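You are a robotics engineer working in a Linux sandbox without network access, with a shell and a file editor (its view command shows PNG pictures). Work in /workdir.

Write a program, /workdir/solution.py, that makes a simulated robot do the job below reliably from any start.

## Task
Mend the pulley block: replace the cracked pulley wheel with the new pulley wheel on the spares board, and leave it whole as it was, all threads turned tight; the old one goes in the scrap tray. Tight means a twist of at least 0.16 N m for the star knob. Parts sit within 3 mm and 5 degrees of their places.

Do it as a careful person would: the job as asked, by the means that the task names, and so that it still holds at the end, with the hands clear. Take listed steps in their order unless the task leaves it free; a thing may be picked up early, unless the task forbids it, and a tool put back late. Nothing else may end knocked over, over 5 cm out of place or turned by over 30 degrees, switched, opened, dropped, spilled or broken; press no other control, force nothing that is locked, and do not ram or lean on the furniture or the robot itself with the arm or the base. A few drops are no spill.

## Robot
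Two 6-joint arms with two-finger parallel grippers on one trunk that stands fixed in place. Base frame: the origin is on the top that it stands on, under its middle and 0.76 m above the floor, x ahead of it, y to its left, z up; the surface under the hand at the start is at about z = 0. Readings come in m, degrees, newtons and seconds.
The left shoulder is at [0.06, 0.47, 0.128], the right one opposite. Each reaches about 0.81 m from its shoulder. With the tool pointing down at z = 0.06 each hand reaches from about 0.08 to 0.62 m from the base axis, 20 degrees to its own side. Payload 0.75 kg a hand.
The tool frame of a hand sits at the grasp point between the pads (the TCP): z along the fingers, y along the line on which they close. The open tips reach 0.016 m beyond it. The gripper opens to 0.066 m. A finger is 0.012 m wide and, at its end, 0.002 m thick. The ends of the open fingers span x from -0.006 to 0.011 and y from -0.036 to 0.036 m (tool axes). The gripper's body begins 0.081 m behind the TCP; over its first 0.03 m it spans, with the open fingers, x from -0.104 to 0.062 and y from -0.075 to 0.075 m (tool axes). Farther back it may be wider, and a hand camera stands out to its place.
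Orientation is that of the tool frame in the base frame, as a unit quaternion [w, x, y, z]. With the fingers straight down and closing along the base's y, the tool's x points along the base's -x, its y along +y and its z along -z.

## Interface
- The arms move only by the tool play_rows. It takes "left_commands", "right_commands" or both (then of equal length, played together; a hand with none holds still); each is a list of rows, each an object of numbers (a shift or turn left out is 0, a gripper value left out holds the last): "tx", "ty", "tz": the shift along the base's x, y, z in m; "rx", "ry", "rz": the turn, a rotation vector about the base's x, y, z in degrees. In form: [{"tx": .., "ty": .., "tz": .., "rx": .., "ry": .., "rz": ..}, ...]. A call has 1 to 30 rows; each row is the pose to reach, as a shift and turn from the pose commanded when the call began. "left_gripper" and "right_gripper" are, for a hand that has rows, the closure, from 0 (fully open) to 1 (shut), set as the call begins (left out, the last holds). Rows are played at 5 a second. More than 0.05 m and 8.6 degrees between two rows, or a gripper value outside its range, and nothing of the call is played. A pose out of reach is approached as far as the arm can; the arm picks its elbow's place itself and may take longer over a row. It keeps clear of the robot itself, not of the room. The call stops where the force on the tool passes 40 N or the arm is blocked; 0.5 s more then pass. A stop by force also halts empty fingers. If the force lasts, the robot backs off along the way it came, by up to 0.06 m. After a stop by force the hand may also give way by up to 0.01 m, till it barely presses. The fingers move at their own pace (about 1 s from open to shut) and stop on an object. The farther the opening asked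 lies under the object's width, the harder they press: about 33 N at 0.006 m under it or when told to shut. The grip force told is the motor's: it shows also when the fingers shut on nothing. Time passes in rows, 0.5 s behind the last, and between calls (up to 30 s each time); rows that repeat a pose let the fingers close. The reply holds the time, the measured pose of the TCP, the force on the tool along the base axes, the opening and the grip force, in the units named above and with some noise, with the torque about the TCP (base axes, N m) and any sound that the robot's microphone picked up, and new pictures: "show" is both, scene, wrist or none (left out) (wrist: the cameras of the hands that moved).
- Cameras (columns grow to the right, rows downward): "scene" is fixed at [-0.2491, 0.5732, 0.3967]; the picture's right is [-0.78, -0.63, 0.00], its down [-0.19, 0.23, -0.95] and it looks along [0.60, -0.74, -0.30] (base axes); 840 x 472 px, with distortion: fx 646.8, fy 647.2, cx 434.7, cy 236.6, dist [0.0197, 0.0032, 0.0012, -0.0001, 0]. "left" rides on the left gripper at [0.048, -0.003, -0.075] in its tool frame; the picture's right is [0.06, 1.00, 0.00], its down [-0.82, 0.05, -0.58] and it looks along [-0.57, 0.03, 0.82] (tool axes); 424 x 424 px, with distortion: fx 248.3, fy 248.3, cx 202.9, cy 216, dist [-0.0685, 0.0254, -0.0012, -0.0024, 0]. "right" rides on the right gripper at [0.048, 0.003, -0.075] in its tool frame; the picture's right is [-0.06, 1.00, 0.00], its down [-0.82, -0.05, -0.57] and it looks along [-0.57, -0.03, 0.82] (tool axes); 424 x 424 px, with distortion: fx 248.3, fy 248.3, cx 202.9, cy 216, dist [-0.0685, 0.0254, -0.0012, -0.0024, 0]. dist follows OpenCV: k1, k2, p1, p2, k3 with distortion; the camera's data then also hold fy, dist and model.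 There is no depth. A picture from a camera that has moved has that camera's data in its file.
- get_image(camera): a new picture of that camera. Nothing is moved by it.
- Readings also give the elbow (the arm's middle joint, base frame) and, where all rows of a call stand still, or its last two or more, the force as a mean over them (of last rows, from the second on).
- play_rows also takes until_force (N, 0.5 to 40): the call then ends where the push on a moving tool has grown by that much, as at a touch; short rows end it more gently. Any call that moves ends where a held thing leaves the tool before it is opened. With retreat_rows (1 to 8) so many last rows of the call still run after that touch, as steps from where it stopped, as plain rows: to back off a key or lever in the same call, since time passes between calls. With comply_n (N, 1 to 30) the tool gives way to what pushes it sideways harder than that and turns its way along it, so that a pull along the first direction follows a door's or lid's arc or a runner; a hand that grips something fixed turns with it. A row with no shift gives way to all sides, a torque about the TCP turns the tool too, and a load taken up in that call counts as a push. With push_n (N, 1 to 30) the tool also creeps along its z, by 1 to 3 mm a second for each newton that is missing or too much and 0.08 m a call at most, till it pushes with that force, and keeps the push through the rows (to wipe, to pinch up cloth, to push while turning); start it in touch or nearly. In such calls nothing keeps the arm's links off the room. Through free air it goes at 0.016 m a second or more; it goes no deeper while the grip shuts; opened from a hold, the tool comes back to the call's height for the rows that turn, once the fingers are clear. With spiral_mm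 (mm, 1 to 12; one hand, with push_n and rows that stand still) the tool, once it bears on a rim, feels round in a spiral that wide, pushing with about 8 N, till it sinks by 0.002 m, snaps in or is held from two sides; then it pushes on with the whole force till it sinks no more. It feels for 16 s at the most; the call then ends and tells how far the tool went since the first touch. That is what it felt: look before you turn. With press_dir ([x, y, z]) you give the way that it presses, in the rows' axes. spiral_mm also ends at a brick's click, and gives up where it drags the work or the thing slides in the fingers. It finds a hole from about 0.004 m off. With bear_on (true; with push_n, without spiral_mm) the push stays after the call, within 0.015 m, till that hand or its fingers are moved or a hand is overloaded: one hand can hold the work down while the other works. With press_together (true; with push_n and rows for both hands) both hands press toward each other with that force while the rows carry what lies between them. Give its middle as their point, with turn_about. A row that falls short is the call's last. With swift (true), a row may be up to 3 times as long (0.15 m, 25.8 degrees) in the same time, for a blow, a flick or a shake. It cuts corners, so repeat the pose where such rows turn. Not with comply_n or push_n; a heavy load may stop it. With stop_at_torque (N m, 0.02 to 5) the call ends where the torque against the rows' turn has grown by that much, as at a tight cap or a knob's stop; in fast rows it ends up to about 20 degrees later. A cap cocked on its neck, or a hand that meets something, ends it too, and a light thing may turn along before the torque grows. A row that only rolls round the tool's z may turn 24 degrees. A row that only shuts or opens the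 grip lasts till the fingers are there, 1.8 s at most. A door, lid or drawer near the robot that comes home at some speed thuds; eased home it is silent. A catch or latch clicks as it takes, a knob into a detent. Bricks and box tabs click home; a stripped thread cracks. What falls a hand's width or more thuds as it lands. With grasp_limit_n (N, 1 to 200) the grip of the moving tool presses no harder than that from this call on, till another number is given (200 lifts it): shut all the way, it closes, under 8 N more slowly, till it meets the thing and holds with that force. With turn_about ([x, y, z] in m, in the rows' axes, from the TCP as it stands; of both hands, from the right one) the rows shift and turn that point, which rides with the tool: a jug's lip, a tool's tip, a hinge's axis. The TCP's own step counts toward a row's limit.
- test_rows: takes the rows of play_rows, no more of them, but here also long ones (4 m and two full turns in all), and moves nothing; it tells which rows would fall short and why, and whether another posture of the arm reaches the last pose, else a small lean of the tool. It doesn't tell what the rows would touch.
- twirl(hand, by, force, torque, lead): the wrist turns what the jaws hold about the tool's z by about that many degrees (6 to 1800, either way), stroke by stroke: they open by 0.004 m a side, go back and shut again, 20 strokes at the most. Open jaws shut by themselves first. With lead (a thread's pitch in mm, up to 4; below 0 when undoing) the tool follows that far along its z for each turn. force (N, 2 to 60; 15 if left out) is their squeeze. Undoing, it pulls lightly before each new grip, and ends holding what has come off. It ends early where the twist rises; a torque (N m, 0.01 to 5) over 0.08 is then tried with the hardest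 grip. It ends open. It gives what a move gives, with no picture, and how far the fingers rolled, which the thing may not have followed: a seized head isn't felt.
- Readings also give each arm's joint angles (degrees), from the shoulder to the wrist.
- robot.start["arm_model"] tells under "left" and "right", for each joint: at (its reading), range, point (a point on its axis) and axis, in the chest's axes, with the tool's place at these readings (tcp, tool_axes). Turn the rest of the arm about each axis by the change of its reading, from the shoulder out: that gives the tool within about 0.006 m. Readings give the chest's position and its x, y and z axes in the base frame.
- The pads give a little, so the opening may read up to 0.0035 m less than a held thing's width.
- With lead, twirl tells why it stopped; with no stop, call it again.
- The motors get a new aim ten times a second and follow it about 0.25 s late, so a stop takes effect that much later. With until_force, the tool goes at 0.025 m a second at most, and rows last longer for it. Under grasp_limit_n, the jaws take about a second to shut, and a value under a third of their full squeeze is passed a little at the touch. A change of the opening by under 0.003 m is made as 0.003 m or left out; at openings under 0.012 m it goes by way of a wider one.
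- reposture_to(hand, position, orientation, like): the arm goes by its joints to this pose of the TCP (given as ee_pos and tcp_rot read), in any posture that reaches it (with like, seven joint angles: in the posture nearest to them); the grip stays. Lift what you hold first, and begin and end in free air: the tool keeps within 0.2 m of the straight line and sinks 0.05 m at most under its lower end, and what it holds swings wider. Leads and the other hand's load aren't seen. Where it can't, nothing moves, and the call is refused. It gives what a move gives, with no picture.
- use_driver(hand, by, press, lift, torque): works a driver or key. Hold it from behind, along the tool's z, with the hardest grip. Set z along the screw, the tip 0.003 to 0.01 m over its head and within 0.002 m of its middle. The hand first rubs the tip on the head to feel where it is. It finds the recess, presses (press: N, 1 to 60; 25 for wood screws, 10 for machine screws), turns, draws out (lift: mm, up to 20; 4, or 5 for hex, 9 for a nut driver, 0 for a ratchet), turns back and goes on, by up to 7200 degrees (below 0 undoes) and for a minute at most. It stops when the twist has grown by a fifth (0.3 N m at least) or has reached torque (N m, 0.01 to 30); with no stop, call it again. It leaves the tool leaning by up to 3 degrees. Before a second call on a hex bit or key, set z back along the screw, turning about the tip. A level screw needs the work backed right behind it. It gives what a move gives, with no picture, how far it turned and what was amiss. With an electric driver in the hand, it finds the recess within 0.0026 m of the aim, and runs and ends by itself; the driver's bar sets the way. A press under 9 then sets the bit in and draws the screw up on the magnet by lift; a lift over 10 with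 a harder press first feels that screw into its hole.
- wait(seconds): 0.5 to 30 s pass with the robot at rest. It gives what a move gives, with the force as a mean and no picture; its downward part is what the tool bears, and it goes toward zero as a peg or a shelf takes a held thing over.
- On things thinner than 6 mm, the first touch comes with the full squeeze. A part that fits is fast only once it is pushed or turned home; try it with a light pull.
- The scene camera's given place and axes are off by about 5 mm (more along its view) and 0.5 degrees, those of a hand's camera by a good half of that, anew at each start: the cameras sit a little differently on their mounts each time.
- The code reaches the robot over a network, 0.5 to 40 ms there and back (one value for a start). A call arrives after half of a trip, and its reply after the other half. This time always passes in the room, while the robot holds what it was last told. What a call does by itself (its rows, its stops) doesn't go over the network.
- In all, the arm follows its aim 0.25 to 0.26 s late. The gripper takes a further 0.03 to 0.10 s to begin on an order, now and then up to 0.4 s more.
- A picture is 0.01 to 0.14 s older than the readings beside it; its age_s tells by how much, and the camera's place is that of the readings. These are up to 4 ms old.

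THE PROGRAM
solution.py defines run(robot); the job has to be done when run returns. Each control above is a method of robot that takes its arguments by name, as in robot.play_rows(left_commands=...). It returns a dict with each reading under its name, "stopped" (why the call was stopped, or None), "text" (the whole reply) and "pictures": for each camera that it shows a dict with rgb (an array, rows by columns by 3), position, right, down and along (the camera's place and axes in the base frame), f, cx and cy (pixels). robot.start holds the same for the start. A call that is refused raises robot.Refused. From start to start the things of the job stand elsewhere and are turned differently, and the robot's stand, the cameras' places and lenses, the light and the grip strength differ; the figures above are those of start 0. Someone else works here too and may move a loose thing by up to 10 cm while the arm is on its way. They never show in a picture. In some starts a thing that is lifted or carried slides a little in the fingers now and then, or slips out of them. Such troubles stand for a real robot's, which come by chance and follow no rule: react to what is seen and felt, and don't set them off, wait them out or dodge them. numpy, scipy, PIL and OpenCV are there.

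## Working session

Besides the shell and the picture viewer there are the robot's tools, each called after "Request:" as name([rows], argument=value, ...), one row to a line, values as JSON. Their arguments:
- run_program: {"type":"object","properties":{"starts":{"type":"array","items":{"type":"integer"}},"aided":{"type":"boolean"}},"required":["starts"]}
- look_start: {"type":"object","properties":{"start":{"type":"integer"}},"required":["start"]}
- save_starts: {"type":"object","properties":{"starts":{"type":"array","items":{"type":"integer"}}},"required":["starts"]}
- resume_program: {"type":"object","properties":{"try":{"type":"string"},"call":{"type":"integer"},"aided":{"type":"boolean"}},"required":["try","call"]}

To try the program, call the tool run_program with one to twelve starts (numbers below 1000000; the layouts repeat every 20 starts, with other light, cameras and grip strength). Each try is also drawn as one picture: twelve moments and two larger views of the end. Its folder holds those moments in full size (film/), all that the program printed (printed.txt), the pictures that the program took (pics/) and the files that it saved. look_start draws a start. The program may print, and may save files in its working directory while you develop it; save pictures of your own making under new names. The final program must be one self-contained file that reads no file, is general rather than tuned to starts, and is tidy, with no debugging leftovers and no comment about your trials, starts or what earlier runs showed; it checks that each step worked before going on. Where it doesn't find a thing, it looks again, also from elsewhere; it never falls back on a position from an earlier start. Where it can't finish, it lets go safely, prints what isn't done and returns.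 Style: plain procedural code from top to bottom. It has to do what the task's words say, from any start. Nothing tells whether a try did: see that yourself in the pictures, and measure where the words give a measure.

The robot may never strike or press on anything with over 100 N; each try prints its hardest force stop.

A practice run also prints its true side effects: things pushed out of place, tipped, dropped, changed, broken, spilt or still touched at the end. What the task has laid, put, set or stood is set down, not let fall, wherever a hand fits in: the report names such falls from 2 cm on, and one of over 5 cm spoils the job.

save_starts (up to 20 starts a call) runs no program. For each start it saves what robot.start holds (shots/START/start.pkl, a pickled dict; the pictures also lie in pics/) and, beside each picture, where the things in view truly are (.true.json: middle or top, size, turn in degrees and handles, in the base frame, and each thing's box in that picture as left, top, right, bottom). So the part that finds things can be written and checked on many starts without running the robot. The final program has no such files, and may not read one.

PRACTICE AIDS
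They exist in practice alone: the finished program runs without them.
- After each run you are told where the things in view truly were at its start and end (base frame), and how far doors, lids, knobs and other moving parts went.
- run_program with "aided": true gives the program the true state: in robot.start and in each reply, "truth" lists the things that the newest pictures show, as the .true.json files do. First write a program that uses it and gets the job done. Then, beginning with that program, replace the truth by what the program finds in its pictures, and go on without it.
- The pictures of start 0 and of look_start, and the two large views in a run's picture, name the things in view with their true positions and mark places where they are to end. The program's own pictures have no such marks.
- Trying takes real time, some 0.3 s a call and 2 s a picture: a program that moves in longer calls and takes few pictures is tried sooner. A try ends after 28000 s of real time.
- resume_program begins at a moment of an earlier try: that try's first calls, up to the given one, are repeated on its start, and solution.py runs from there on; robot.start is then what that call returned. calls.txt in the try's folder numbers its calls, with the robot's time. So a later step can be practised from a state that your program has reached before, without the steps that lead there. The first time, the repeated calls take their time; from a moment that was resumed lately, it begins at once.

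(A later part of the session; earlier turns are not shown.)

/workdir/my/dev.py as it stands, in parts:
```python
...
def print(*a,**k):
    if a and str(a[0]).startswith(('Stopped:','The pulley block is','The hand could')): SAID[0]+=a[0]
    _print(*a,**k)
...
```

View /workdir/runs/041_start201/film.png

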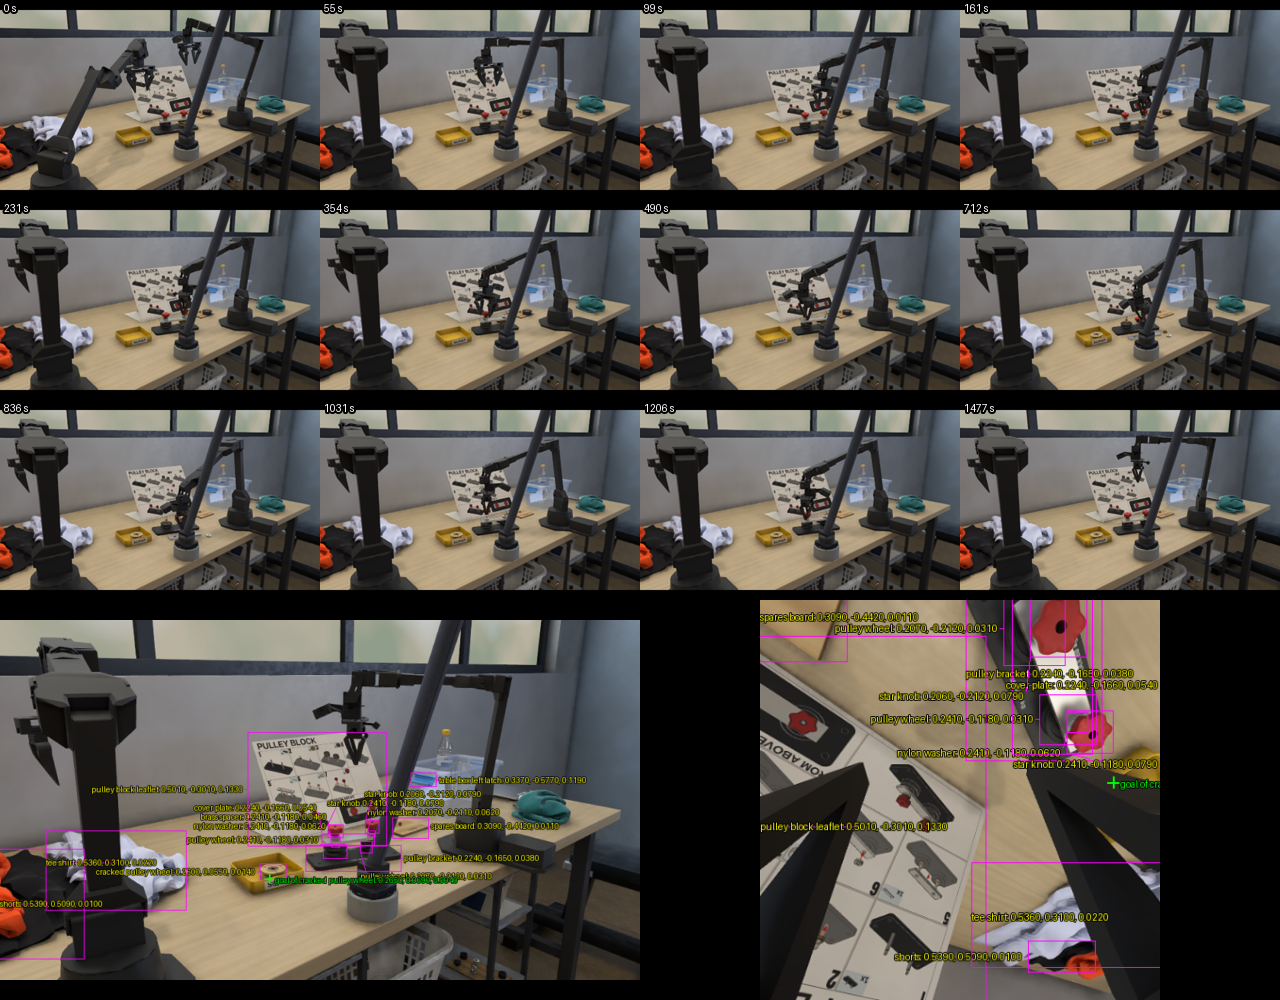

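Request:
run_program(starts=[212,213,214,215,216,217,218,219,223,226,229,232])

```text
start 212: the program ran to its end; ended at 1406 s after 657 calls; force stops 0; side effects: none; picture: runs/042_start212/film.png
truly, at the start (base frame, m): pulley bracket middle [0.214, -0.17, 0.038], turned -61.0 degrees; pulley wheel middle [0.189, -0.126, 0.031], turned -61.0 degrees; nylon washer middle [0.189, -0.126, 0.062], turned -61.0 degrees; pulley wheel middle [0.233, -0.457, 0.019], turned -66.0 degrees; nylon washer middle [0.238, -0.214, 0.062], turned -61.0 degrees; cover plate middle [0.214, -0.17, 0.054], turned -61.0 degrees; star knob middle [0.189, -0.126, 0.079], turned -61.0 degrees; star knob middle [0.238, -0.214, 0.079], turned -61.0 degrees; cracked pulley wheel middle [0.238, -0.214, 0.031], turned -61.0 degrees; scrap top [0.207, 0.116, 0.004], turned -118.0 degrees; pulley block leaflet middle [0.461, -0.066, 0.133], turned -96.0 degrees; table box left latch middle [0.287, -0.577, 0.119], turned to 148.0 degrees (shut 0.0, open 150.0); scrap tray middle [0.207, 0.116, 0.016], turned -118.0 degrees; spares board middle [0.259, -0.486, 0.011], turned -101.0 degrees; tee shirt middle [0.486, 0.31, 0.022], its own corners (two of the hem, then the upper outer ends) [[0.741, 0.196, 0.003], [0.741, 0.358, 0.009], [0.396, 0.405, 0.035], [0.385, 0.203, 0.046]], the middle of its top edge [0.265, 0.314, 0.008], 34% lying open; storage box middle [0.29, -0.75, 0.08], turned -89.0 degrees
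truly, at the end (base frame, m): pulley bracket middle [0.206, -0.178, 0.038], turned -61.0 degrees; pulley wheel middle [0.182, -0.134, 0.031], turned -61.0 degrees; nylon washer middle [0.182, -0.134, 0.062], turned -61.0 degrees; pulley wheel middle [0.231, -0.222, 0.031], turned 59.0 degrees; nylon washer middle [0.23, -0.222, 0.062], turned -62.0 degrees; cover plate middle [0.206, -0.178, 0.054], turned -61.0 degrees; star knob middle [0.182, -0.134, 0.079], turned -151.0 degrees; star knob middle [0.23, -0.222, 0.079], turned -160.0 degrees; cracked pulley wheel middle [0.203, 0.103, 0.014], turned -105.0 degrees; scrap top [0.207, 0.116, 0.004], turned -118.0 degrees; pulley block leaflet middle [0.461, -0.066, 0.133], turned -96.0 degrees; spares board middle [0.259, -0.486, 0.011], turned -101.0 degrees; table box left latch middle [0.287, -0.577, 0.119], turned to 148.0 degrees (shut 0.0, open 150.0); shorts middle [0.489, 0.509, 0.01], its own corners (two of the hem, then the upper outer ends) [[0.227, 0.606, 0.002], [0.277, 0.375, 0.002], [0.742, 0.438, 0.014], [0.687, 0.636, 0.002]], the middle of its top edge [0.722, 0.519, 0.006], 49% lying open; tee shirt middle [0.486, 0.31, 0.022], its own corners (two of the hem, then the upper outer ends) [[0.741, 0.196, 0.003], [0.741, 0.358, 0.009], [0.396, 0.405, 0.035], [0.385, 0.203, 0.046]], the middle of its top edge [0.265, 0.314, 0.008], 34% lying open; sports vest middle [0.47, 0.607, 0.037], its own corners (two of the hem, then the upper outer ends) [[0.264, 0.647, 0.002], [0.693, 0.584, 0.009], [0.564, 0.615, 0.041], [0.338, 0.648, 0.04]], the middle of its top edge [0.446, 0.621, 0.072], 30% lying open
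truly, parts that move: table box left latch turns from 0 (shut) to 150 (open) degrees: 148 at the start, 148 to 148 on the way, 148 at the end; table box carry handle turns from 0 (shut) to 92 (open) degrees: -0 at the start, -0 to -0 on the way, -0 at the end
The pulley block is mended, and the cracked wheel lies in the scrap tray.

start 213: the program ran to its end; ended at 1377 s after 656 calls; force stops 0; side effects: none; picture: runs/042_start213/film.png
truly, at the start (base frame, m): pulley bracket middle [0.236, -0.102, 0.038], turned -140.0 degrees; brass spacer middle [0.274, -0.07, 0.046], turned -140.0 degrees; pulley wheel middle [0.274, -0.07, 0.031], turned -140.0 degrees; nylon washer middle [0.274, -0.07, 0.062], turned -140.0 degrees; brass spacer middle [0.197, -0.134, 0.046], turned -140.0 degrees; pulley wheel middle [0.245, -0.382, 0.019], turned 0.0 degrees; nylon washer middle [0.197, -0.134, 0.062], turned -140.0 degrees; cover plate middle [0.236, -0.102, 0.054], turned -140.0 degrees; star knob middle [0.274, -0.07, 0.079], turned -140.0 degrees; star knob middle [0.197, -0.134, 0.079], turned -140.0 degrees; cracked pulley wheel middle [0.197, -0.134, 0.031], turned -140.0 degrees; scrap top [0.267, 0.137, 0.004], turned -97.0 degrees; scrap tray middle [0.267, 0.137, 0.016], turned -97.0 degrees; spares board middle [0.254, -0.347, 0.011], turned -106.0 degrees; pulley block leaflet middle [0.522, -0.103, 0.133], turned -83.0 degrees; table box left latch middle [0.287, -0.527, 0.119], turned to 148.0 degrees (shut 0.0, open 150.0)
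truly, at the end (base frame, m): pulley bracket middle [0.238, -0.112, 0.038], turned -142.0 degrees; brass spacer middle [0.277, -0.081, 0.046], turned -143.0 degrees; pulley wheel middle [0.277, -0.081, 0.031], turned -143.0 degrees; nylon washer middle [0.277, -0.081, 0.062], turned -145.0 degrees; brass spacer middle [0.199, -0.143, 0.046], turned -140.0 degrees; pulley wheel middle [0.199, -0.143, 0.031], turned -51.0 degrees; nylon washer middle [0.199, -0.143, 0.062], turned -148.0 degrees; cover plate middle [0.239, -0.111, 0.054], turned -141.0 degrees; star knob middle [0.277, -0.081, 0.079], turned 74.0 degrees; star knob middle [0.199, -0.143, 0.079], turned 81.0 degrees; cracked pulley wheel middle [0.264, 0.123, 0.014], turned -109.0 degrees; scrap top [0.267, 0.137, 0.004], turned -97.0 degrees; spares board middle [0.254, -0.347, 0.011], turned -106.0 degrees; table box left latch middle [0.287, -0.527, 0.119], turned to 148.0 degrees (shut 0.0, open 150.0); pulley block leaflet middle [0.522, -0.103, 0.133], turned -83.0 degrees; tee shirt middle [0.486, 0.36, 0.022], its own corners (two of the hem, then the upper outer ends) [[0.741, 0.246, 0.003], [0.741, 0.408, 0.009], [0.396, 0.455, 0.035], [0.385, 0.253, 0.046]], the middle of its top edge [0.265, 0.364, 0.008], 34% lying open
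truly, parts that move: table box left latch turns from 0 (shut) to 150 (open) degrees: 148 at the start, 148 to 148 on the way, 148 at the end
The pulley block is mended, and the cracked wheel lies in the scrap tray.

start 214: the program ran to its end; ended at 1528 s after 713 calls; force stops 0; side effects: none; picture: runs/042_start214/film.png
truly, at the start (base frame, m): pulley bracket middle [0.312, -0.175, 0.038], turned -114.0 degrees; pulley wheel middle [0.332, -0.13, 0.031], turned -114.0 degrees; nylon washer middle [0.332, -0.13, 0.062], turned -114.0 degrees; pulley wheel middle [0.238, -0.46, 0.017], turned -104.0 degrees; nylon washer middle [0.292, -0.221, 0.062], turned -114.0 degrees; cover plate middle [0.312, -0.175, 0.054], turned -114.0 degrees; star knob middle [0.332, -0.13, 0.079], turned -114.0 degrees; star knob middle [0.292, -0.221, 0.079], turned -114.0 degrees; cracked pulley wheel middle [0.292, -0.221, 0.031], turned -114.0 degrees; scrap top [0.243, 0.148, 0.004], turned -81.0 degrees; table box left latch middle [0.287, -0.527, 0.119], turned to 148.0 degrees (shut 0.0, open 150.0); spares board middle [0.254, -0.394, 0.011], turned -93.0 degrees; tee shirt middle [0.486, 0.36, 0.022], its own corners (two of the hem, then the upper outer ends) [[0.741, 0.246, 0.003], [0.741, 0.408, 0.009], [0.396, 0.455, 0.035], [0.385, 0.253, 0.046]], the middle of its top edge [0.265, 0.364, 0.008], 34% lying open; shorts middle [0.489, 0.559, 0.01], its own corners (two of the hem, then the upper outer ends) [[0.227, 0.656, 0.002], [0.277, 0.425, 0.002], [0.742, 0.488, 0.014], [0.687, 0.686, 0.002]], the middle of its top edge [0.722, 0.569, 0.006], 49% lying open; sports vest middle [0.47, 0.657, 0.037], its own corners (two of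 the hem, then the upper outer ends) [[0.264, 0.697, 0.002], [0.693, 0.634, 0.009], [0.564, 0.665, 0.041], [0.338, 0.698, 0.04]], the middle of its top edge [0.446, 0.671, 0.072], 30% lying open; pulley block leaflet middle [0.533, -0.178, 0.133], turned -93.0 degrees
truly, at the end (base frame, m): pulley bracket middle [0.304, -0.179, 0.038], turned -113.0 degrees; pulley wheel middle [0.324, -0.133, 0.031], turned -114.0 degrees; nylon washer middle [0.324, -0.133, 0.062], turned -113.0 degrees; pulley wheel middle [0.284, -0.224, 0.031], turned -83.0 degrees; nylon washer middle [0.284, -0.225, 0.062], turned -111.0 degrees; cover plate middle [0.304, -0.179, 0.054], turned -113.0 degrees; star knob middle [0.324, -0.133, 0.079], turned 124.0 degrees; star knob middle [0.285, -0.225, 0.079], turned 123.0 degrees; cracked pulley wheel middle [0.238, 0.135, 0.014], turned -107.0 degrees; scrap top [0.243, 0.148, 0.004], turned -81.0 degrees; tee shirt middle [0.486, 0.36, 0.022], its own corners (two of the hem, then the upper outer ends) [[0.741, 0.246, 0.003], [0.741, 0.408, 0.009], [0.396, 0.455, 0.035], [0.385, 0.253, 0.046]], the middle of its top edge [0.265, 0.364, 0.008], 34% lying open; shorts middle [0.489, 0.559, 0.01], its own corners (two of the hem, then the upper outer ends) [[0.227, 0.656, 0.002], [0.277, 0.425, 0.002], [0.742, 0.488, 0.014], [0.687, 0.686, 0.002]], the middle of its top edge [0.722, 0.569, 0.006], 49% lying open; spares board middle [0.254, -0.394, 0.011], turned -93.0 degrees; pulley block leaflet middle [0.533, -0.178, 0.133], turned -93.0 degrees; sports vest middle [0.47, 0.657, 0.037], its own corners (two of the hem, then the upper outer ends) [[0.264, 0.697, 0.002], [0.693, 0.634, 0.009], [0.564, 0.665, 0.041], [0.338, 0.698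, 0.04]], the middle of its top edge [0.446, 0.671, 0.072], 30% lying open; table box left latch middle [0.287, -0.528, 0.119], turned to 150.0 degrees (shut 0.0, open 150.0)
truly, parts that move: table box left latch turns from 0 (shut) to 150 (open) degrees: 148 at the start, 148 to 150 on the way, 150 at the end
The pulley block is mended, and the cracked wheel lies in the scrap tray.

start 215: the program ran to its end; ended at 1376 s after 644 calls; force stops 0; side effects: none; picture: runs/042_start215/film.png
truly, at the start (base frame, m): pulley bracket middle [0.306, -0.097, 0.038], turned -114.0 degrees; brass spacer middle [0.327, -0.051, 0.046], turned -114.0 degrees; pulley wheel middle [0.327, -0.051, 0.031], turned -114.0 degrees; nylon washer middle [0.327, -0.051, 0.062], turned -114.0 degrees; brass spacer middle [0.286, -0.143, 0.046], turned -114.0 degrees; pulley wheel middle [0.312, -0.375, 0.019], turned -112.0 degrees; nylon washer middle [0.286, -0.143, 0.062], turned -114.0 degrees; cover plate middle [0.306, -0.097, 0.054], turned -114.0 degrees; star knob middle [0.327, -0.051, 0.079], turned -114.0 degrees; star knob middle [0.286, -0.143, 0.079], turned -114.0 degrees; cracked pulley wheel middle [0.286, -0.143, 0.031], turned -114.0 degrees; scrap top [0.24, 0.143, 0.004], turned -86.0 degrees; scrap tray middle [0.24, 0.143, 0.016], turned -86.0 degrees; pulley block leaflet middle [0.544, -0.112, 0.133], turned -98.0 degrees; spares board middle [0.298, -0.343, 0.011], turned -90.0 degrees; table box left latch middle [0.337, -0.527, 0.119], turned to 148.0 degrees (shut 0.0, open 150.0)
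truly, at the end (base frame, m): pulley bracket middle [0.297, -0.105, 0.038], turned -115.0 degrees; brass spacer middle [0.318, -0.059, 0.046], turned -115.0 degrees; pulley wheel middle [0.318, -0.059, 0.031], turned -115.0 degrees; nylon washer middle [0.318, -0.059, 0.062], turned -117.0 degrees; brass spacer middle [0.275, -0.149, 0.046], turned -115.0 degrees; pulley wheel middle [0.275, -0.15, 0.031], turned -140.0 degrees; nylon washer middle [0.275, -0.149, 0.062], turned -115.0 degrees; cover plate middle [0.296, -0.104, 0.054], turned -116.0 degrees; star knob middle [0.318, -0.06, 0.079], turned 132.0 degrees; star knob middle [0.275, -0.15, 0.079], turned 130.0 degrees; cracked pulley wheel middle [0.235, 0.13, 0.014], turned -106.0 degrees; scrap top [0.24, 0.143, 0.004], turned -86.0 degrees; spares board middle [0.298, -0.343, 0.011], turned -90.0 degrees; table box left latch middle [0.337, -0.527, 0.119], turned to 148.0 degrees (shut 0.0, open 150.0); pulley block leaflet middle [0.544, -0.112, 0.133], turned -98.0 degrees; tee shirt middle [0.536, 0.36, 0.022], its own corners (two of the hem, then the upper outer ends) [[0.791, 0.246, 0.003], [0.791, 0.408, 0.009], [0.446, 0.455, 0.035], [0.435, 0.253, 0.046]], the middle of its top edge [0.315, 0.364, 0.008], 34% lying open
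truly, parts that move: table box left latch turns from 0 (shut) to 150 (open) degrees: 148 at the start, 148 to 148 on the way, 148 at the end
The pulley block is mended, and the cracked wheel lies in the scrap tray.

start 216: the program ran to its end; ended at 1395 s after 645 calls; force stops 0; side effects: none; picture: runs/042_start216/film.png
truly, at the start (base frame, m): pulley bracket middle [0.297, -0.123, 0.038], turned -69.0 degrees; pulley wheel middle [0.278, -0.077, 0.031], turned -69.0 degrees; nylon washer middle [0.278, -0.077, 0.062], turned -69.0 degrees; pulley wheel middle [0.313, -0.397, 0.019], turned -60.0 degrees; nylon washer middle [0.315, -0.17, 0.062], turned -69.0 degrees; cover plate middle [0.297, -0.123, 0.054], turned -69.0 degrees; star knob middle [0.278, -0.077, 0.079], turned -69.0 degrees; star knob middle [0.315, -0.17, 0.079], turned -69.0 degrees; cracked pulley wheel middle [0.315, -0.17, 0.031], turned -69.0 degrees; scrap top [0.274, 0.109, 0.004], turned -57.0 degrees; scrap tray middle [0.274, 0.109, 0.016], turned -57.0 degrees; pulley block leaflet middle [0.513, -0.143, 0.133], turned -95.0 degrees; table box left latch middle [0.287, -0.527, 0.119], turned to 148.0 degrees (shut 0.0, open 150.0); spares board middle [0.266, -0.365, 0.011], turned -109.0 degrees
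truly, at the end (base frame, m): pulley bracket middle [0.283, -0.131, 0.038], turned -71.0 degrees; pulley wheel middle [0.268, -0.084, 0.031], turned -71.0 degrees; nylon washer middle [0.267, -0.084, 0.062], turned -71.0 degrees; pulley wheel middle [0.3, -0.178, 0.031], turned -45.0 degrees; nylon washer middle [0.3, -0.178, 0.062], turned -71.0 degrees; cover plate middle [0.283, -0.131, 0.054], turned -71.0 degrees; star knob middle [0.267, -0.084, 0.079], turned -159.0 degrees; star knob middle [0.3, -0.178, 0.079], turned -175.0 degrees; cracked pulley wheel middle [0.268, 0.095, 0.014], turned -110.0 degrees; scrap top [0.274, 0.109, 0.004], turned -57.0 degrees; spares board middle [0.266, -0.366, 0.011], turned -109.0 degrees; pulley block leaflet middle [0.513, -0.143, 0.133], turned -95.0 degrees; table box left latch middle [0.287, -0.527, 0.119], turned to 148.0 degrees (shut 0.0, open 150.0); tee shirt middle [0.486, 0.36, 0.022], its own corners (two of the hem, then the upper outer ends) [[0.741, 0.246, 0.003], [0.741, 0.408, 0.009], [0.396, 0.455, 0.035], [0.385, 0.253, 0.046]], the middle of its top edge [0.265, 0.364, 0.008], 34% lying open; shorts middle [0.489, 0.559, 0.01], its own corners (two of the hem, then the upper outer ends) [[0.227, 0.656, 0.002], [0.277, 0.425, 0.002], [0.742, 0.488, 0.014], [0.687, 0.686, 0.002]], the middle of its top edge [0.722, 0.569, 0.006], 49% lying open; sports vest middle [0.47, 0.657, 0.037], its own corners (two of the hem, then the upper outer ends) [[0.264, 0.697, 0.002], [0.693, 0.634, 0.009], [0.564, 0.665, 0.041], [0.338, 0.698, 0.04]], the middle of its top edge [0.446, 0.671, 0.072], 30% lying open
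truly, parts that move: table box left latch turns from 0 (shut) to 150 (open) degrees: 148 at the start, 148 to 148 on the way, 148 at the end
The pulley block is mended, and the cracked wheel lies in the scrap tray.

start 217: the program ran to its end; ended at 1346 s after 634 calls; force stops 0; side effects: none; picture: runs/042_start217/film.png
truly, at the start (base frame, m): pulley bracket middle [0.328, -0.144, 0.038], turned -88.0 degrees; brass spacer middle [0.326, -0.094, 0.046], turned -88.0 degrees; pulley wheel middle [0.326, -0.094, 0.031], turned -88.0 degrees; nylon washer middle [0.326, -0.094, 0.062], turned -88.0 degrees; brass spacer middle [0.33, -0.194, 0.046], turned -88.0 degrees; pulley wheel middle [0.275, -0.431, 0.019], turned 159.0 degrees; nylon washer middle [0.33, -0.194, 0.062], turned -88.0 degrees; cover plate middle [0.328, -0.144, 0.054], turned -88.0 degrees; star knob middle [0.326, -0.094, 0.079], turned -88.0 degrees; star knob middle [0.33, -0.194, 0.079], turned -88.0 degrees; cracked pulley wheel middle [0.33, -0.194, 0.031], turned -88.0 degrees; scrap top [0.232, 0.089, 0.004], turned -73.0 degrees; scrap tray middle [0.232, 0.089, 0.016], turned -73.0 degrees; table box left latch middle [0.287, -0.527, 0.119], turned to 148.0 degrees (shut 0.0, open 150.0); pulley block leaflet middle [0.543, -0.173, 0.133], turned -99.0 degrees; spares board middle [0.283, -0.379, 0.011], turned -106.0 degrees
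truly, at the end (base frame, m): pulley bracket middle [0.321, -0.149, 0.038], turned -88.0 degrees; brass spacer middle [0.319, -0.099, 0.046], turned -88.0 degrees; pulley wheel middle [0.319, -0.099, 0.031], turned -88.0 degrees; nylon washer middle [0.319, -0.099, 0.062], turned -88.0 degrees; brass spacer middle [0.323, -0.199, 0.046], turned -88.0 degrees; pulley wheel middle [0.323, -0.198, 0.031], turned 171.0 degrees; nylon washer middle [0.323, -0.198, 0.062], turned -88.0 degrees; cover plate middle [0.321, -0.148, 0.054], turned -88.0 degrees; star knob middle [0.319, -0.099, 0.079], turned 141.0 degrees; star knob middle [0.323, -0.199, 0.079], turned -172.0 degrees; cracked pulley wheel middle [0.226, 0.074, 0.014], turned -107.0 degrees; scrap top [0.232, 0.089, 0.004], turned -73.0 degrees; spares board middle [0.282, -0.379, 0.011], turned -106.0 degrees; table box left latch middle [0.287, -0.527, 0.119], turned to 148.0 degrees (shut 0.0, open 150.0); pulley block leaflet middle [0.543, -0.173, 0.133], turned -99.0 degrees; tee shirt middle [0.486, 0.36, 0.022], its own corners (two of the hem, then the upper outer ends) [[0.741, 0.246, 0.003], [0.741, 0.408, 0.009], [0.396, 0.455, 0.035], [0.385, 0.253, 0.046]], the middle of its top edge [0.265, 0.364, 0.008], 34% lying open
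truly, parts that move: table box left latch turns from 0 (shut) to 150 (open) degrees: 148 at the start, 148 to 148 on the way, 148 at the end
The pulley block is mended, and the cracked wheel lies in the scrap tray.

start 218: the program ran to its end; ended at 1473 s after 668 calls; force stops 0; side effects: none; picture: runs/042_start218/film.png
truly, at the start (base frame, m): pulley bracket middle [0.259, -0.304, 0.038], turned -118.0 degrees; pulley wheel middle [0.283, -0.26, 0.031], turned -118.0 degrees; nylon washer middle [0.283, -0.26, 0.062], turned -118.0 degrees; pulley wheel middle [0.311, -0.596, 0.019], turned -154.0 degrees; nylon washer middle [0.236, -0.349, 0.062], turned -118.0 degrees; cover plate middle [0.259, -0.304, 0.054], turned -118.0 degrees; star knob middle [0.283, -0.26, 0.079], turned -118.0 degrees; star knob middle [0.236, -0.349, 0.079], turned -118.0 degrees; cracked pulley wheel middle [0.236, -0.349, 0.031], turned -118.0 degrees; scrap top [0.269, -0.03, 0.004], turned -93.0 degrees; sports vest middle [0.47, 0.507, 0.037], its own corners (two of the hem, then the upper outer ends) [[0.264, 0.547, 0.002], [0.693, 0.484, 0.009], [0.563, 0.515, 0.041], [0.338, 0.548, 0.04]], the middle of its top edge [0.446, 0.521, 0.072], 30% lying open; shorts middle [0.489, 0.409, 0.01], its own corners (two of the hem, then the upper outer ends) [[0.227, 0.506, 0.002], [0.277, 0.275, 0.002], [0.742, 0.338, 0.014], [0.687, 0.536, 0.002]], the middle of its top edge [0.722, 0.419, 0.006], 49% lying open; tee shirt middle [0.486, 0.21, 0.022], its own corners (two of the hem, then the upper outer ends) [[0.741, 0.096, 0.003], [0.741, 0.258, 0.009], [0.396, 0.305, 0.035], [0.385, 0.103, 0.046]], the middle of its top edge [0.265,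 0.214, 0.008], 34% lying open; pulley block leaflet middle [0.525, -0.298, 0.133], turned -99.0 degrees; table box left latch middle [0.287, -0.677, 0.119], turned to 148.0 degrees (shut 0.0, open 150.0); spares board middle [0.253, -0.547, 0.011], turned -87.0 degrees
truly, at the end (base frame, m): pulley bracket middle [0.236, -0.318, 0.038], turned -116.0 degrees; pulley wheel middle [0.258, -0.273, 0.031], turned -116.0 degrees; nylon washer middle [0.258, -0.273, 0.062], turned -116.0 degrees; pulley wheel middle [0.214, -0.362, 0.031], turned 163.0 degrees; nylon washer middle [0.214, -0.362, 0.062], turned -116.0 degrees; cover plate middle [0.236, -0.317, 0.054], turned -116.0 degrees; star knob middle [0.258, -0.273, 0.079], turned 62.0 degrees; star knob middle [0.214, -0.363, 0.079], turned 114.0 degrees; cracked pulley wheel middle [0.261, -0.044, 0.014], turned -115.0 degrees; scrap top [0.269, -0.03, 0.004], turned -93.0 degrees; sports vest middle [0.47, 0.507, 0.037], its own corners (two of the hem, then the upper outer ends) [[0.264, 0.547, 0.002], [0.693, 0.484, 0.009], [0.563, 0.515, 0.041], [0.338, 0.548, 0.04]], the middle of its top edge [0.446, 0.521, 0.072], 30% lying open; shorts middle [0.489, 0.409, 0.01], its own corners (two of the hem, then the upper outer ends) [[0.227, 0.506, 0.002], [0.277, 0.275, 0.002], [0.742, 0.338, 0.014], [0.687, 0.536, 0.002]], the middle of its top edge [0.722, 0.419, 0.006], 49% lying open; pulley block leaflet middle [0.525, -0.298, 0.133], turned -99.0 degrees; scrap tray middle [0.269, -0.03, 0.016], turned -93.0 degrees; tee shirt middle [0.486, 0.21, 0.022], its own corners (two of the hem, then the upper outer ends) [[0.741, 0.096, 0.003], [0.741, 0.258, 0.009], [0.396, 0.305, 0.035], [0.385, 0.103, 0.046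]], the middle of its top edge [0.265, 0.214, 0.008], 34% lying open; spares board middle [0.253, -0.547, 0.011], turned -87.0 degrees
truly, parts that move: table box left latch turns from 0 (shut) to 150 (open) degrees: 148 at the start, 148 to 148 on the way, 148 at the end
The pulley block is mended, and the cracked wheel lies in the scrap tray.

start 219: the program ran to its end; ended at 1425 s after 679 calls; force stops 0; side effects: none; picture: runs/042_start219/film.png
truly, at the start (base frame, m): pulley bracket middle [0.212, -0.085, 0.038], turned -65.0 degrees; pulley wheel middle [0.191, -0.039, 0.031], turned -65.0 degrees; nylon washer middle [0.191, -0.039, 0.062], turned -65.0 degrees; pulley wheel middle [0.218, -0.368, 0.019], turned 178.0 degrees; nylon washer middle [0.233, -0.13, 0.062], turned -65.0 degrees; cover plate middle [0.212, -0.085, 0.054], turned -65.0 degrees; star knob middle [0.191, -0.039, 0.079], turned -65.0 degrees; star knob middle [0.233, -0.13, 0.079], turned -65.0 degrees; cracked pulley wheel middle [0.233, -0.13, 0.031], turned -65.0 degrees; scrap top [0.201, 0.149, 0.004], turned -99.0 degrees; pulley block leaflet middle [0.481, -0.068, 0.133], turned -80.0 degrees; scrap tray middle [0.201, 0.149, 0.016], turned -99.0 degrees; spares board middle [0.254, -0.409, 0.011], turned -84.0 degrees; table box left latch middle [0.287, -0.527, 0.119], turned to 148.0 degrees (shut 0.0, open 150.0); tee shirt middle [0.486, 0.36, 0.022], its own corners (two of the hem, then the upper outer ends) [[0.741, 0.246, 0.003], [0.74, 0.409, 0.009], [0.396, 0.455, 0.035], [0.385, 0.253, 0.046]], the middle of its top edge [0.265, 0.364, 0.008], 34% lying open
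truly, at the end (base frame, m): pulley bracket middle [0.204, -0.092, 0.038], turned -66.0 degrees; pulley wheel middle [0.184, -0.046, 0.031], turned -66.0 degrees; nylon washer middle [0.184, -0.046, 0.062], turned -66.0 degrees; pulley wheel middle [0.224, -0.137, 0.031], turned -161.0 degrees; nylon washer middle [0.225, -0.138, 0.062], turned -67.0 degrees; cover plate middle [0.204, -0.092, 0.054], turned -66.0 degrees; star knob middle [0.184, -0.046, 0.079], turned 153.0 degrees; star knob middle [0.224, -0.138, 0.079], turned -164.0 degrees; cracked pulley wheel middle [0.196, 0.135, 0.014], turned -103.0 degrees; scrap top [0.201, 0.149, 0.004], turned -99.0 degrees; spares board middle [0.254, -0.409, 0.011], turned -84.0 degrees; table box left latch middle [0.287, -0.527, 0.119], turned to 148.0 degrees (shut 0.0, open 150.0); pulley block leaflet middle [0.481, -0.068, 0.133], turned -80.0 degrees; tee shirt middle [0.486, 0.36, 0.022], its own corners (two of the hem, then the upper outer ends) [[0.741, 0.246, 0.003], [0.74, 0.409, 0.009], [0.396, 0.455, 0.035], [0.385, 0.253, 0.046]], the middle of its top edge [0.265, 0.364, 0.008], 34% lying open; shorts middle [0.489, 0.559, 0.01], its own corners (two of the hem, then the upper outer ends) [[0.227, 0.656, 0.002], [0.277, 0.425, 0.002], [0.742, 0.488, 0.014], [0.687, 0.686, 0.002]], the middle of its top edge [0.722, 0.57, 0.006], 49% lying open; sports vest middle [0.47, 0.657, 0.037], its own corners (two of the hem, then the upper outer ends) [[0.264, 0.697, 0.002], [0.693, 0.634, 0.009], [0.563, 0.665, 0.041], [0.338, 0.698, 0.04]], the middle of its top edge [0.446, 0.671, 0.072], 30% lying open
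truly, parts that move: table box left latch turns from 0 (shut) to 150 (open) degrees: 148 at the start, 148 to 148 on the way, 148 at the end
The pulley block is mended, and the cracked wheel lies in the scrap tray.

start 223: the program ran to its end; ended at 1437 s after 669 calls; force stops 0; side effects: none; picture: runs/042_start223/film.png
truly, at the start (base frame, m): pulley bracket middle [0.181, -0.086, 0.038], turned -59.0 degrees; pulley wheel middle [0.155, -0.043, 0.031], turned -59.0 degrees; nylon washer middle [0.155, -0.043, 0.062], turned -59.0 degrees; pulley wheel middle [0.226, -0.424, 0.016], turned 87.0 degrees; cover plate middle [0.181, -0.086, 0.054], turned -59.0 degrees; star knob middle [0.155, -0.043, 0.079], turned -59.0 degrees; star knob middle [0.207, -0.128, 0.079], turned -59.0 degrees; cracked pulley wheel middle [0.207, -0.129, 0.031], turned -59.0 degrees; scrap top [0.197, 0.151, 0.004], turned -61.0 degrees; scrap tray middle [0.197, 0.151, 0.016], turned -61.0 degrees; pulley block leaflet middle [0.509, -0.088, 0.133], turned -97.0 degrees; table box left latch middle [0.287, -0.527, 0.119], turned to 148.0 degrees (shut 0.0, open 150.0); spares board middle [0.3, -0.429, 0.011], turned -109.0 degrees; tee shirt middle [0.486, 0.36, 0.022], its own corners (two of the hem, then the upper outer ends) [[0.741, 0.246, 0.003], [0.741, 0.408, 0.009], [0.396, 0.455, 0.035], [0.385, 0.253, 0.046]], the middle of its top edge [0.265, 0.364, 0.008], 34% lying open
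truly, at the end (base frame, m): pulley bracket middle [0.173, -0.094, 0.038], turned -59.0 degrees; pulley wheel middle [0.148, -0.051, 0.031], turned -59.0 degrees; nylon washer middle [0.148, -0.051, 0.062], turned -60.0 degrees; pulley wheel middle [0.199, -0.137, 0.031], turned 121.0 degrees; nylon washer middle [0.199, -0.137, 0.062], turned -60.0 degrees; cover plate middle [0.173, -0.095, 0.054], turned -59.0 degrees; star knob middle [0.148, -0.051, 0.079], turned 160.0 degrees; star knob middle [0.199, -0.137, 0.079], turned -151.0 degrees; cracked pulley wheel middle [0.192, 0.137, 0.014], turned -102.0 degrees; scrap top [0.197, 0.152, 0.004], turned -61.0 degrees; spares board middle [0.3, -0.429, 0.011], turned -109.0 degrees; table box left latch middle [0.287, -0.527, 0.119], turned to 148.0 degrees (shut 0.0, open 150.0); pulley block leaflet middle [0.509, -0.088, 0.133], turned -97.0 degrees; tee shirt middle [0.486, 0.36, 0.022], its own corners (two of the hem, then the upper outer ends) [[0.741, 0.246, 0.003], [0.741, 0.408, 0.009], [0.396, 0.455, 0.035], [0.385, 0.253, 0.046]], the middle of its top edge [0.265, 0.364, 0.008], 34% lying open; shorts middle [0.489, 0.559, 0.01], its own corners (two of the hem, then the upper outer ends) [[0.227, 0.656, 0.002], [0.277, 0.425, 0.002], [0.742, 0.488, 0.014], [0.687, 0.686, 0.002]], the middle of its top edge [0.722, 0.569, 0.006], 49% lying open; sports vest middle [0.47, 0.657, 0.037], its own corners (two of the hem, then the upper outer ends) [[0.264, 0.697, 0.002], [0.693, 0.634, 0.009], [0.564, 0.665, 0.041], [0.338, 0.698, 0.04]], the middle of its top edge [0.446, 0.671, 0.072], 30% lying open
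truly, parts that move: table box left latch turns from 0 (shut) to 150 (open) degrees: 148 at the start, 148 to 148 on the way, 148 at the end
The pulley block is mended, and the cracked wheel lies in the scrap tray.

start 226: the program ran to its end; ended at 1405 s after 667 calls; force stops 0; side effects: none; picture: runs/042_start226/film.png
truly, at the start (base frame, m): pulley bracket middle [0.273, -0.113, 0.038], turned -93.0 degrees; pulley wheel middle [0.276, -0.063, 0.031], turned -93.0 degrees; nylon washer middle [0.276, -0.063, 0.062], turned -93.0 degrees; pulley wheel middle [0.202, -0.331, 0.018], turned 160.0 degrees; nylon washer middle [0.27, -0.163, 0.062], turned -93.0 degrees; cover plate middle [0.273, -0.113, 0.054], turned -93.0 degrees; star knob middle [0.276, -0.063, 0.079], turned -93.0 degrees; star knob middle [0.27, -0.163, 0.079], turned -93.0 degrees; cracked pulley wheel middle [0.27, -0.163, 0.031], turned -93.0 degrees; scrap top [0.196, 0.154, 0.004], turned -83.0 degrees; pulley block leaflet middle [0.508, -0.008, 0.133], turned -107.0 degrees; scrap tray middle [0.196, 0.154, 0.016], turned -83.0 degrees; table box left latch middle [0.287, -0.527, 0.119], turned to 148.0 degrees (shut 0.0, open 150.0); spares board middle [0.268, -0.385, 0.011], turned -85.0 degrees; tee shirt middle [0.486, 0.36, 0.022], its own corners (two of the hem, then the upper outer ends) [[0.741, 0.246, 0.003], [0.74, 0.409, 0.009], [0.396, 0.455, 0.035], [0.385, 0.253, 0.046]], the middle of its top edge [0.265, 0.364, 0.008], 34% lying open
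truly, at the end (base frame, m): pulley bracket middle [0.262, -0.128, 0.038], turned -94.0 degrees; pulley wheel middle [0.266, -0.077, 0.031], turned -94.0 degrees; nylon washer middle [0.266, -0.077, 0.062], turned -94.0 degrees; pulley wheel middle [0.258, -0.177, 0.031], turned 175.0 degrees; nylon washer middle [0.258, -0.177, 0.062], turned -94.0 degrees; cover plate middle [0.262, -0.127, 0.054], turned -94.0 degrees; star knob middle [0.266, -0.078, 0.079], turned 144.0 degrees; star knob middle [0.258, -0.177, 0.079], turned 127.0 degrees; cracked pulley wheel middle [0.191, 0.14, 0.014], turned -103.0 degrees; scrap top [0.196, 0.154, 0.004], turned -83.0 degrees; spares board middle [0.268, -0.385, 0.011], turned -85.0 degrees; table box left latch middle [0.287, -0.527, 0.119], turned to 148.0 degrees (shut 0.0, open 150.0); tee shirt middle [0.486, 0.36, 0.022], its own corners (two of the hem, then the upper outer ends) [[0.741, 0.246, 0.003], [0.74, 0.409, 0.009], [0.396, 0.455, 0.035], [0.385, 0.253, 0.046]], the middle of its top edge [0.265, 0.364, 0.008], 34% lying open; shorts middle [0.489, 0.559, 0.01], its own corners (two of the hem, then the upper outer ends) [[0.227, 0.656, 0.002], [0.277, 0.425, 0.002], [0.742, 0.488, 0.014], [0.687, 0.686, 0.002]], the middle of its top edge [0.722, 0.57, 0.006], 49% lying open; pulley block leaflet middle [0.508, -0.008, 0.133], turned -107.0 degrees; sports vest middle [0.47, 0.657, 0.037], its own corners (two of the hem, then the upper outer ends) [[0.264, 0.697, 0.002], [0.693, 0.634, 0.009], [0.563, 0.665, 0.041], [0.338, 0.698, 0.04]], the middle of its top edge [0.446, 0.671, 0.072], 30% lying open
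truly, parts that move: table box left latch turns from 0 (shut) to 150 (open) degrees: 148 at the start, 148 to 148 on the way, 148 at the end
The pulley block is mended, and the cracked wheel lies in the scrap tray.

start 229: the program ran to its end; ended at 1423 s after 649 calls; force stops 0; side effects: none; picture: runs/042_start229/film.png
truly, at the start (base frame, m): pulley bracket middle [0.258, -0.071, 0.038], turned -37.0 degrees; brass spacer middle [0.218, -0.041, 0.046], turned -37.0 degrees; pulley wheel middle [0.218, -0.041, 0.031], turned -37.0 degrees; nylon washer middle [0.218, -0.041, 0.062], turned -37.0 degrees; brass spacer middle [0.298, -0.101, 0.046], turned -37.0 degrees; pulley wheel middle [0.334, -0.416, 0.019], turned -175.0 degrees; nylon washer middle [0.298, -0.101, 0.062], turned -37.0 degrees; cover plate middle [0.258, -0.071, 0.054], turned -37.0 degrees; star knob middle [0.218, -0.041, 0.079], turned -37.0 degrees; star knob middle [0.298, -0.101, 0.079], turned -37.0 degrees; cracked pulley wheel middle [0.298, -0.101, 0.031], turned -37.0 degrees; scrap top [0.322, 0.128, 0.004], turned -93.0 degrees; scrap tray middle [0.322, 0.128, 0.016], turned -93.0 degrees; pulley block leaflet middle [0.569, -0.009, 0.133], turned -98.0 degrees; spares board middle [0.296, -0.392, 0.011], turned -107.0 degrees; table box left latch middle [0.337, -0.527, 0.119], turned to 148.0 degrees (shut 0.0, open 150.0)
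truly, at the end (base frame, m): pulley bracket middle [0.25, -0.081, 0.038], turned -36.0 degrees; brass spacer middle [0.21, -0.051, 0.046], turned -36.0 degrees; pulley wheel middle [0.21, -0.052, 0.031], turned -36.0 degrees; nylon washer middle [0.21, -0.051, 0.062], turned -36.0 degrees; brass spacer middle [0.291, -0.11, 0.046], turned -36.0 degrees; pulley wheel middle [0.291, -0.11, 0.031], turned -135.0 degrees; nylon washer middle [0.291, -0.11, 0.062], turned -36.0 degrees; cover plate middle [0.25, -0.08, 0.054], turned -36.0 degrees; star knob middle [0.21, -0.052, 0.079], turned -151.0 degrees; star knob middle [0.291, -0.111, 0.079], turned -166.0 degrees; cracked pulley wheel middle [0.315, 0.114, 0.014], turned -114.0 degrees; scrap top [0.322, 0.128, 0.004], turned -93.0 degrees; spares board middle [0.296, -0.392, 0.011], turned -107.0 degrees; table box left latch middle [0.337, -0.527, 0.119], turned to 148.0 degrees (shut 0.0, open 150.0); tee shirt middle [0.536, 0.36, 0.022], its own corners (two of the hem, then the upper outer ends) [[0.791, 0.246, 0.003], [0.791, 0.408, 0.009], [0.446, 0.455, 0.035], [0.435, 0.253, 0.046]], the middle of its top edge [0.315, 0.364, 0.008], 34% lying open; pulley block leaflet middle [0.569, -0.009, 0.133], turned -98.0 degrees
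truly, parts that move: table box left latch turns from 0 (shut) to 150 (open) degrees: 148 at the start, 148 to 148 on the way, 148 at the end
The pulley block is mended, and the cracked wheel lies in the scrap tray.

start 232: the program ran to its end; ended at 1475 s after 690 calls; force stops 0; side effects: none; picture: runs/042_start232/film.png
truly, at the start (base frame, m): pulley bracket middle [0.214, -0.17, 0.038], turned -61.0 degrees; brass spacer middle [0.189, -0.126, 0.046], turned -61.0 degrees; pulley wheel middle [0.189, -0.126, 0.031], turned -61.0 degrees; nylon washer middle [0.189, -0.126, 0.062], turned -61.0 degrees; brass spacer middle [0.238, -0.214, 0.046], turned -61.0 degrees; pulley wheel middle [0.233, -0.457, 0.019], turned -66.0 degrees; nylon washer middle [0.238, -0.214, 0.062], turned -61.0 degrees; cover plate middle [0.214, -0.17, 0.054], turned -61.0 degrees; star knob middle [0.189, -0.126, 0.079], turned -61.0 degrees; star knob middle [0.238, -0.214, 0.079], turned -61.0 degrees; cracked pulley wheel middle [0.238, -0.214, 0.031], turned -61.0 degrees; shorts middle [0.489, 0.509, 0.01], its own corners (two of the hem, then the upper outer ends) [[0.227, 0.606, 0.002], [0.277, 0.375, 0.002], [0.742, 0.438, 0.014], [0.687, 0.636, 0.002]], the middle of its top edge [0.722, 0.519, 0.006], 49% lying open; sports vest middle [0.47, 0.607, 0.037], its own corners (two of the hem, then the upper outer ends) [[0.264, 0.647, 0.002], [0.693, 0.584, 0.009], [0.564, 0.615, 0.041], [0.338, 0.648, 0.04]], the middle of its top edge [0.446, 0.621, 0.072], 30% lying open; table box left latch middle [0.287, -0.577, 0.119], turned to 148.0 degrees (shut 0.0, open 150.0); tee shirt middle [0.486, 0.31, 0.022], its own corners (two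 of the hem, then the upper outer ends) [[0.741, 0.196, 0.003], [0.741, 0.358, 0.009], [0.396, 0.405, 0.035], [0.385, 0.203, 0.046]], the middle of its top edge [0.265, 0.314, 0.008], 34% lying open; spares board middle [0.259, -0.486, 0.011], turned -101.0 degrees
truly, at the end (base frame, m): pulley bracket middle [0.204, -0.179, 0.038], turned -62.0 degrees; brass spacer middle [0.18, -0.135, 0.046], turned -62.0 degrees; pulley wheel middle [0.18, -0.135, 0.031], turned -62.0 degrees; nylon washer middle [0.18, -0.135, 0.062], turned -62.0 degrees; brass spacer middle [0.227, -0.223, 0.046], turned -62.0 degrees; pulley wheel middle [0.228, -0.223, 0.031], turned 46.0 degrees; nylon washer middle [0.228, -0.223, 0.062], turned -61.0 degrees; cover plate middle [0.204, -0.179, 0.054], turned -61.0 degrees; star knob middle [0.18, -0.135, 0.079], turned -163.0 degrees; star knob middle [0.228, -0.223, 0.079], turned -169.0 degrees; cracked pulley wheel middle [0.203, 0.103, 0.014], turned -105.0 degrees; scrap top [0.207, 0.116, 0.004], turned -118.0 degrees; shorts middle [0.489, 0.509, 0.01], its own corners (two of the hem, then the upper outer ends) [[0.227, 0.606, 0.002], [0.277, 0.375, 0.002], [0.742, 0.438, 0.014], [0.687, 0.636, 0.002]], the middle of its top edge [0.722, 0.519, 0.006], 49% lying open; sports vest middle [0.47, 0.607, 0.037], its own corners (two of the hem, then the upper outer ends) [[0.264, 0.647, 0.002], [0.693, 0.584, 0.009], [0.564, 0.615, 0.041], [0.338, 0.648, 0.04]], the middle of its top edge [0.446, 0.621, 0.072], 30% lying open; tee shirt middle [0.486, 0.31, 0.022], its own corners (two of the hem, then the upper outer ends) [[0.741, 0.196, 0.003], [0.741, 0.358, 0.009], [0.396, 0.405, 0.035], [0.385, 0.203, 0.046]], the middle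 of its top edge [0.265, 0.314, 0.008], 34% lying open; pulley block leaflet middle [0.461, -0.066, 0.133], turned -96.0 degrees
truly, parts that move: table box left latch turns from 0 (shut) to 150 (open) degrees: 148 at the start, 148 to 148 on the way, 148 at the end
The pulley block is mended, and the cracked wheel lies in the scrap tray.
```

```bash
cd /workdir && cmp solution.py solution_v6_clean.py && echo same && wc -l solution.py && python3 -c "import ast;ast.parse(open('solution.py').read());print('parses')" && grep -nE "open\(|pickle|\.load\(|truth|imwrite|\.save\(" solution.py; echo done
```

```text
same
1812 solution.py
parses
done
```

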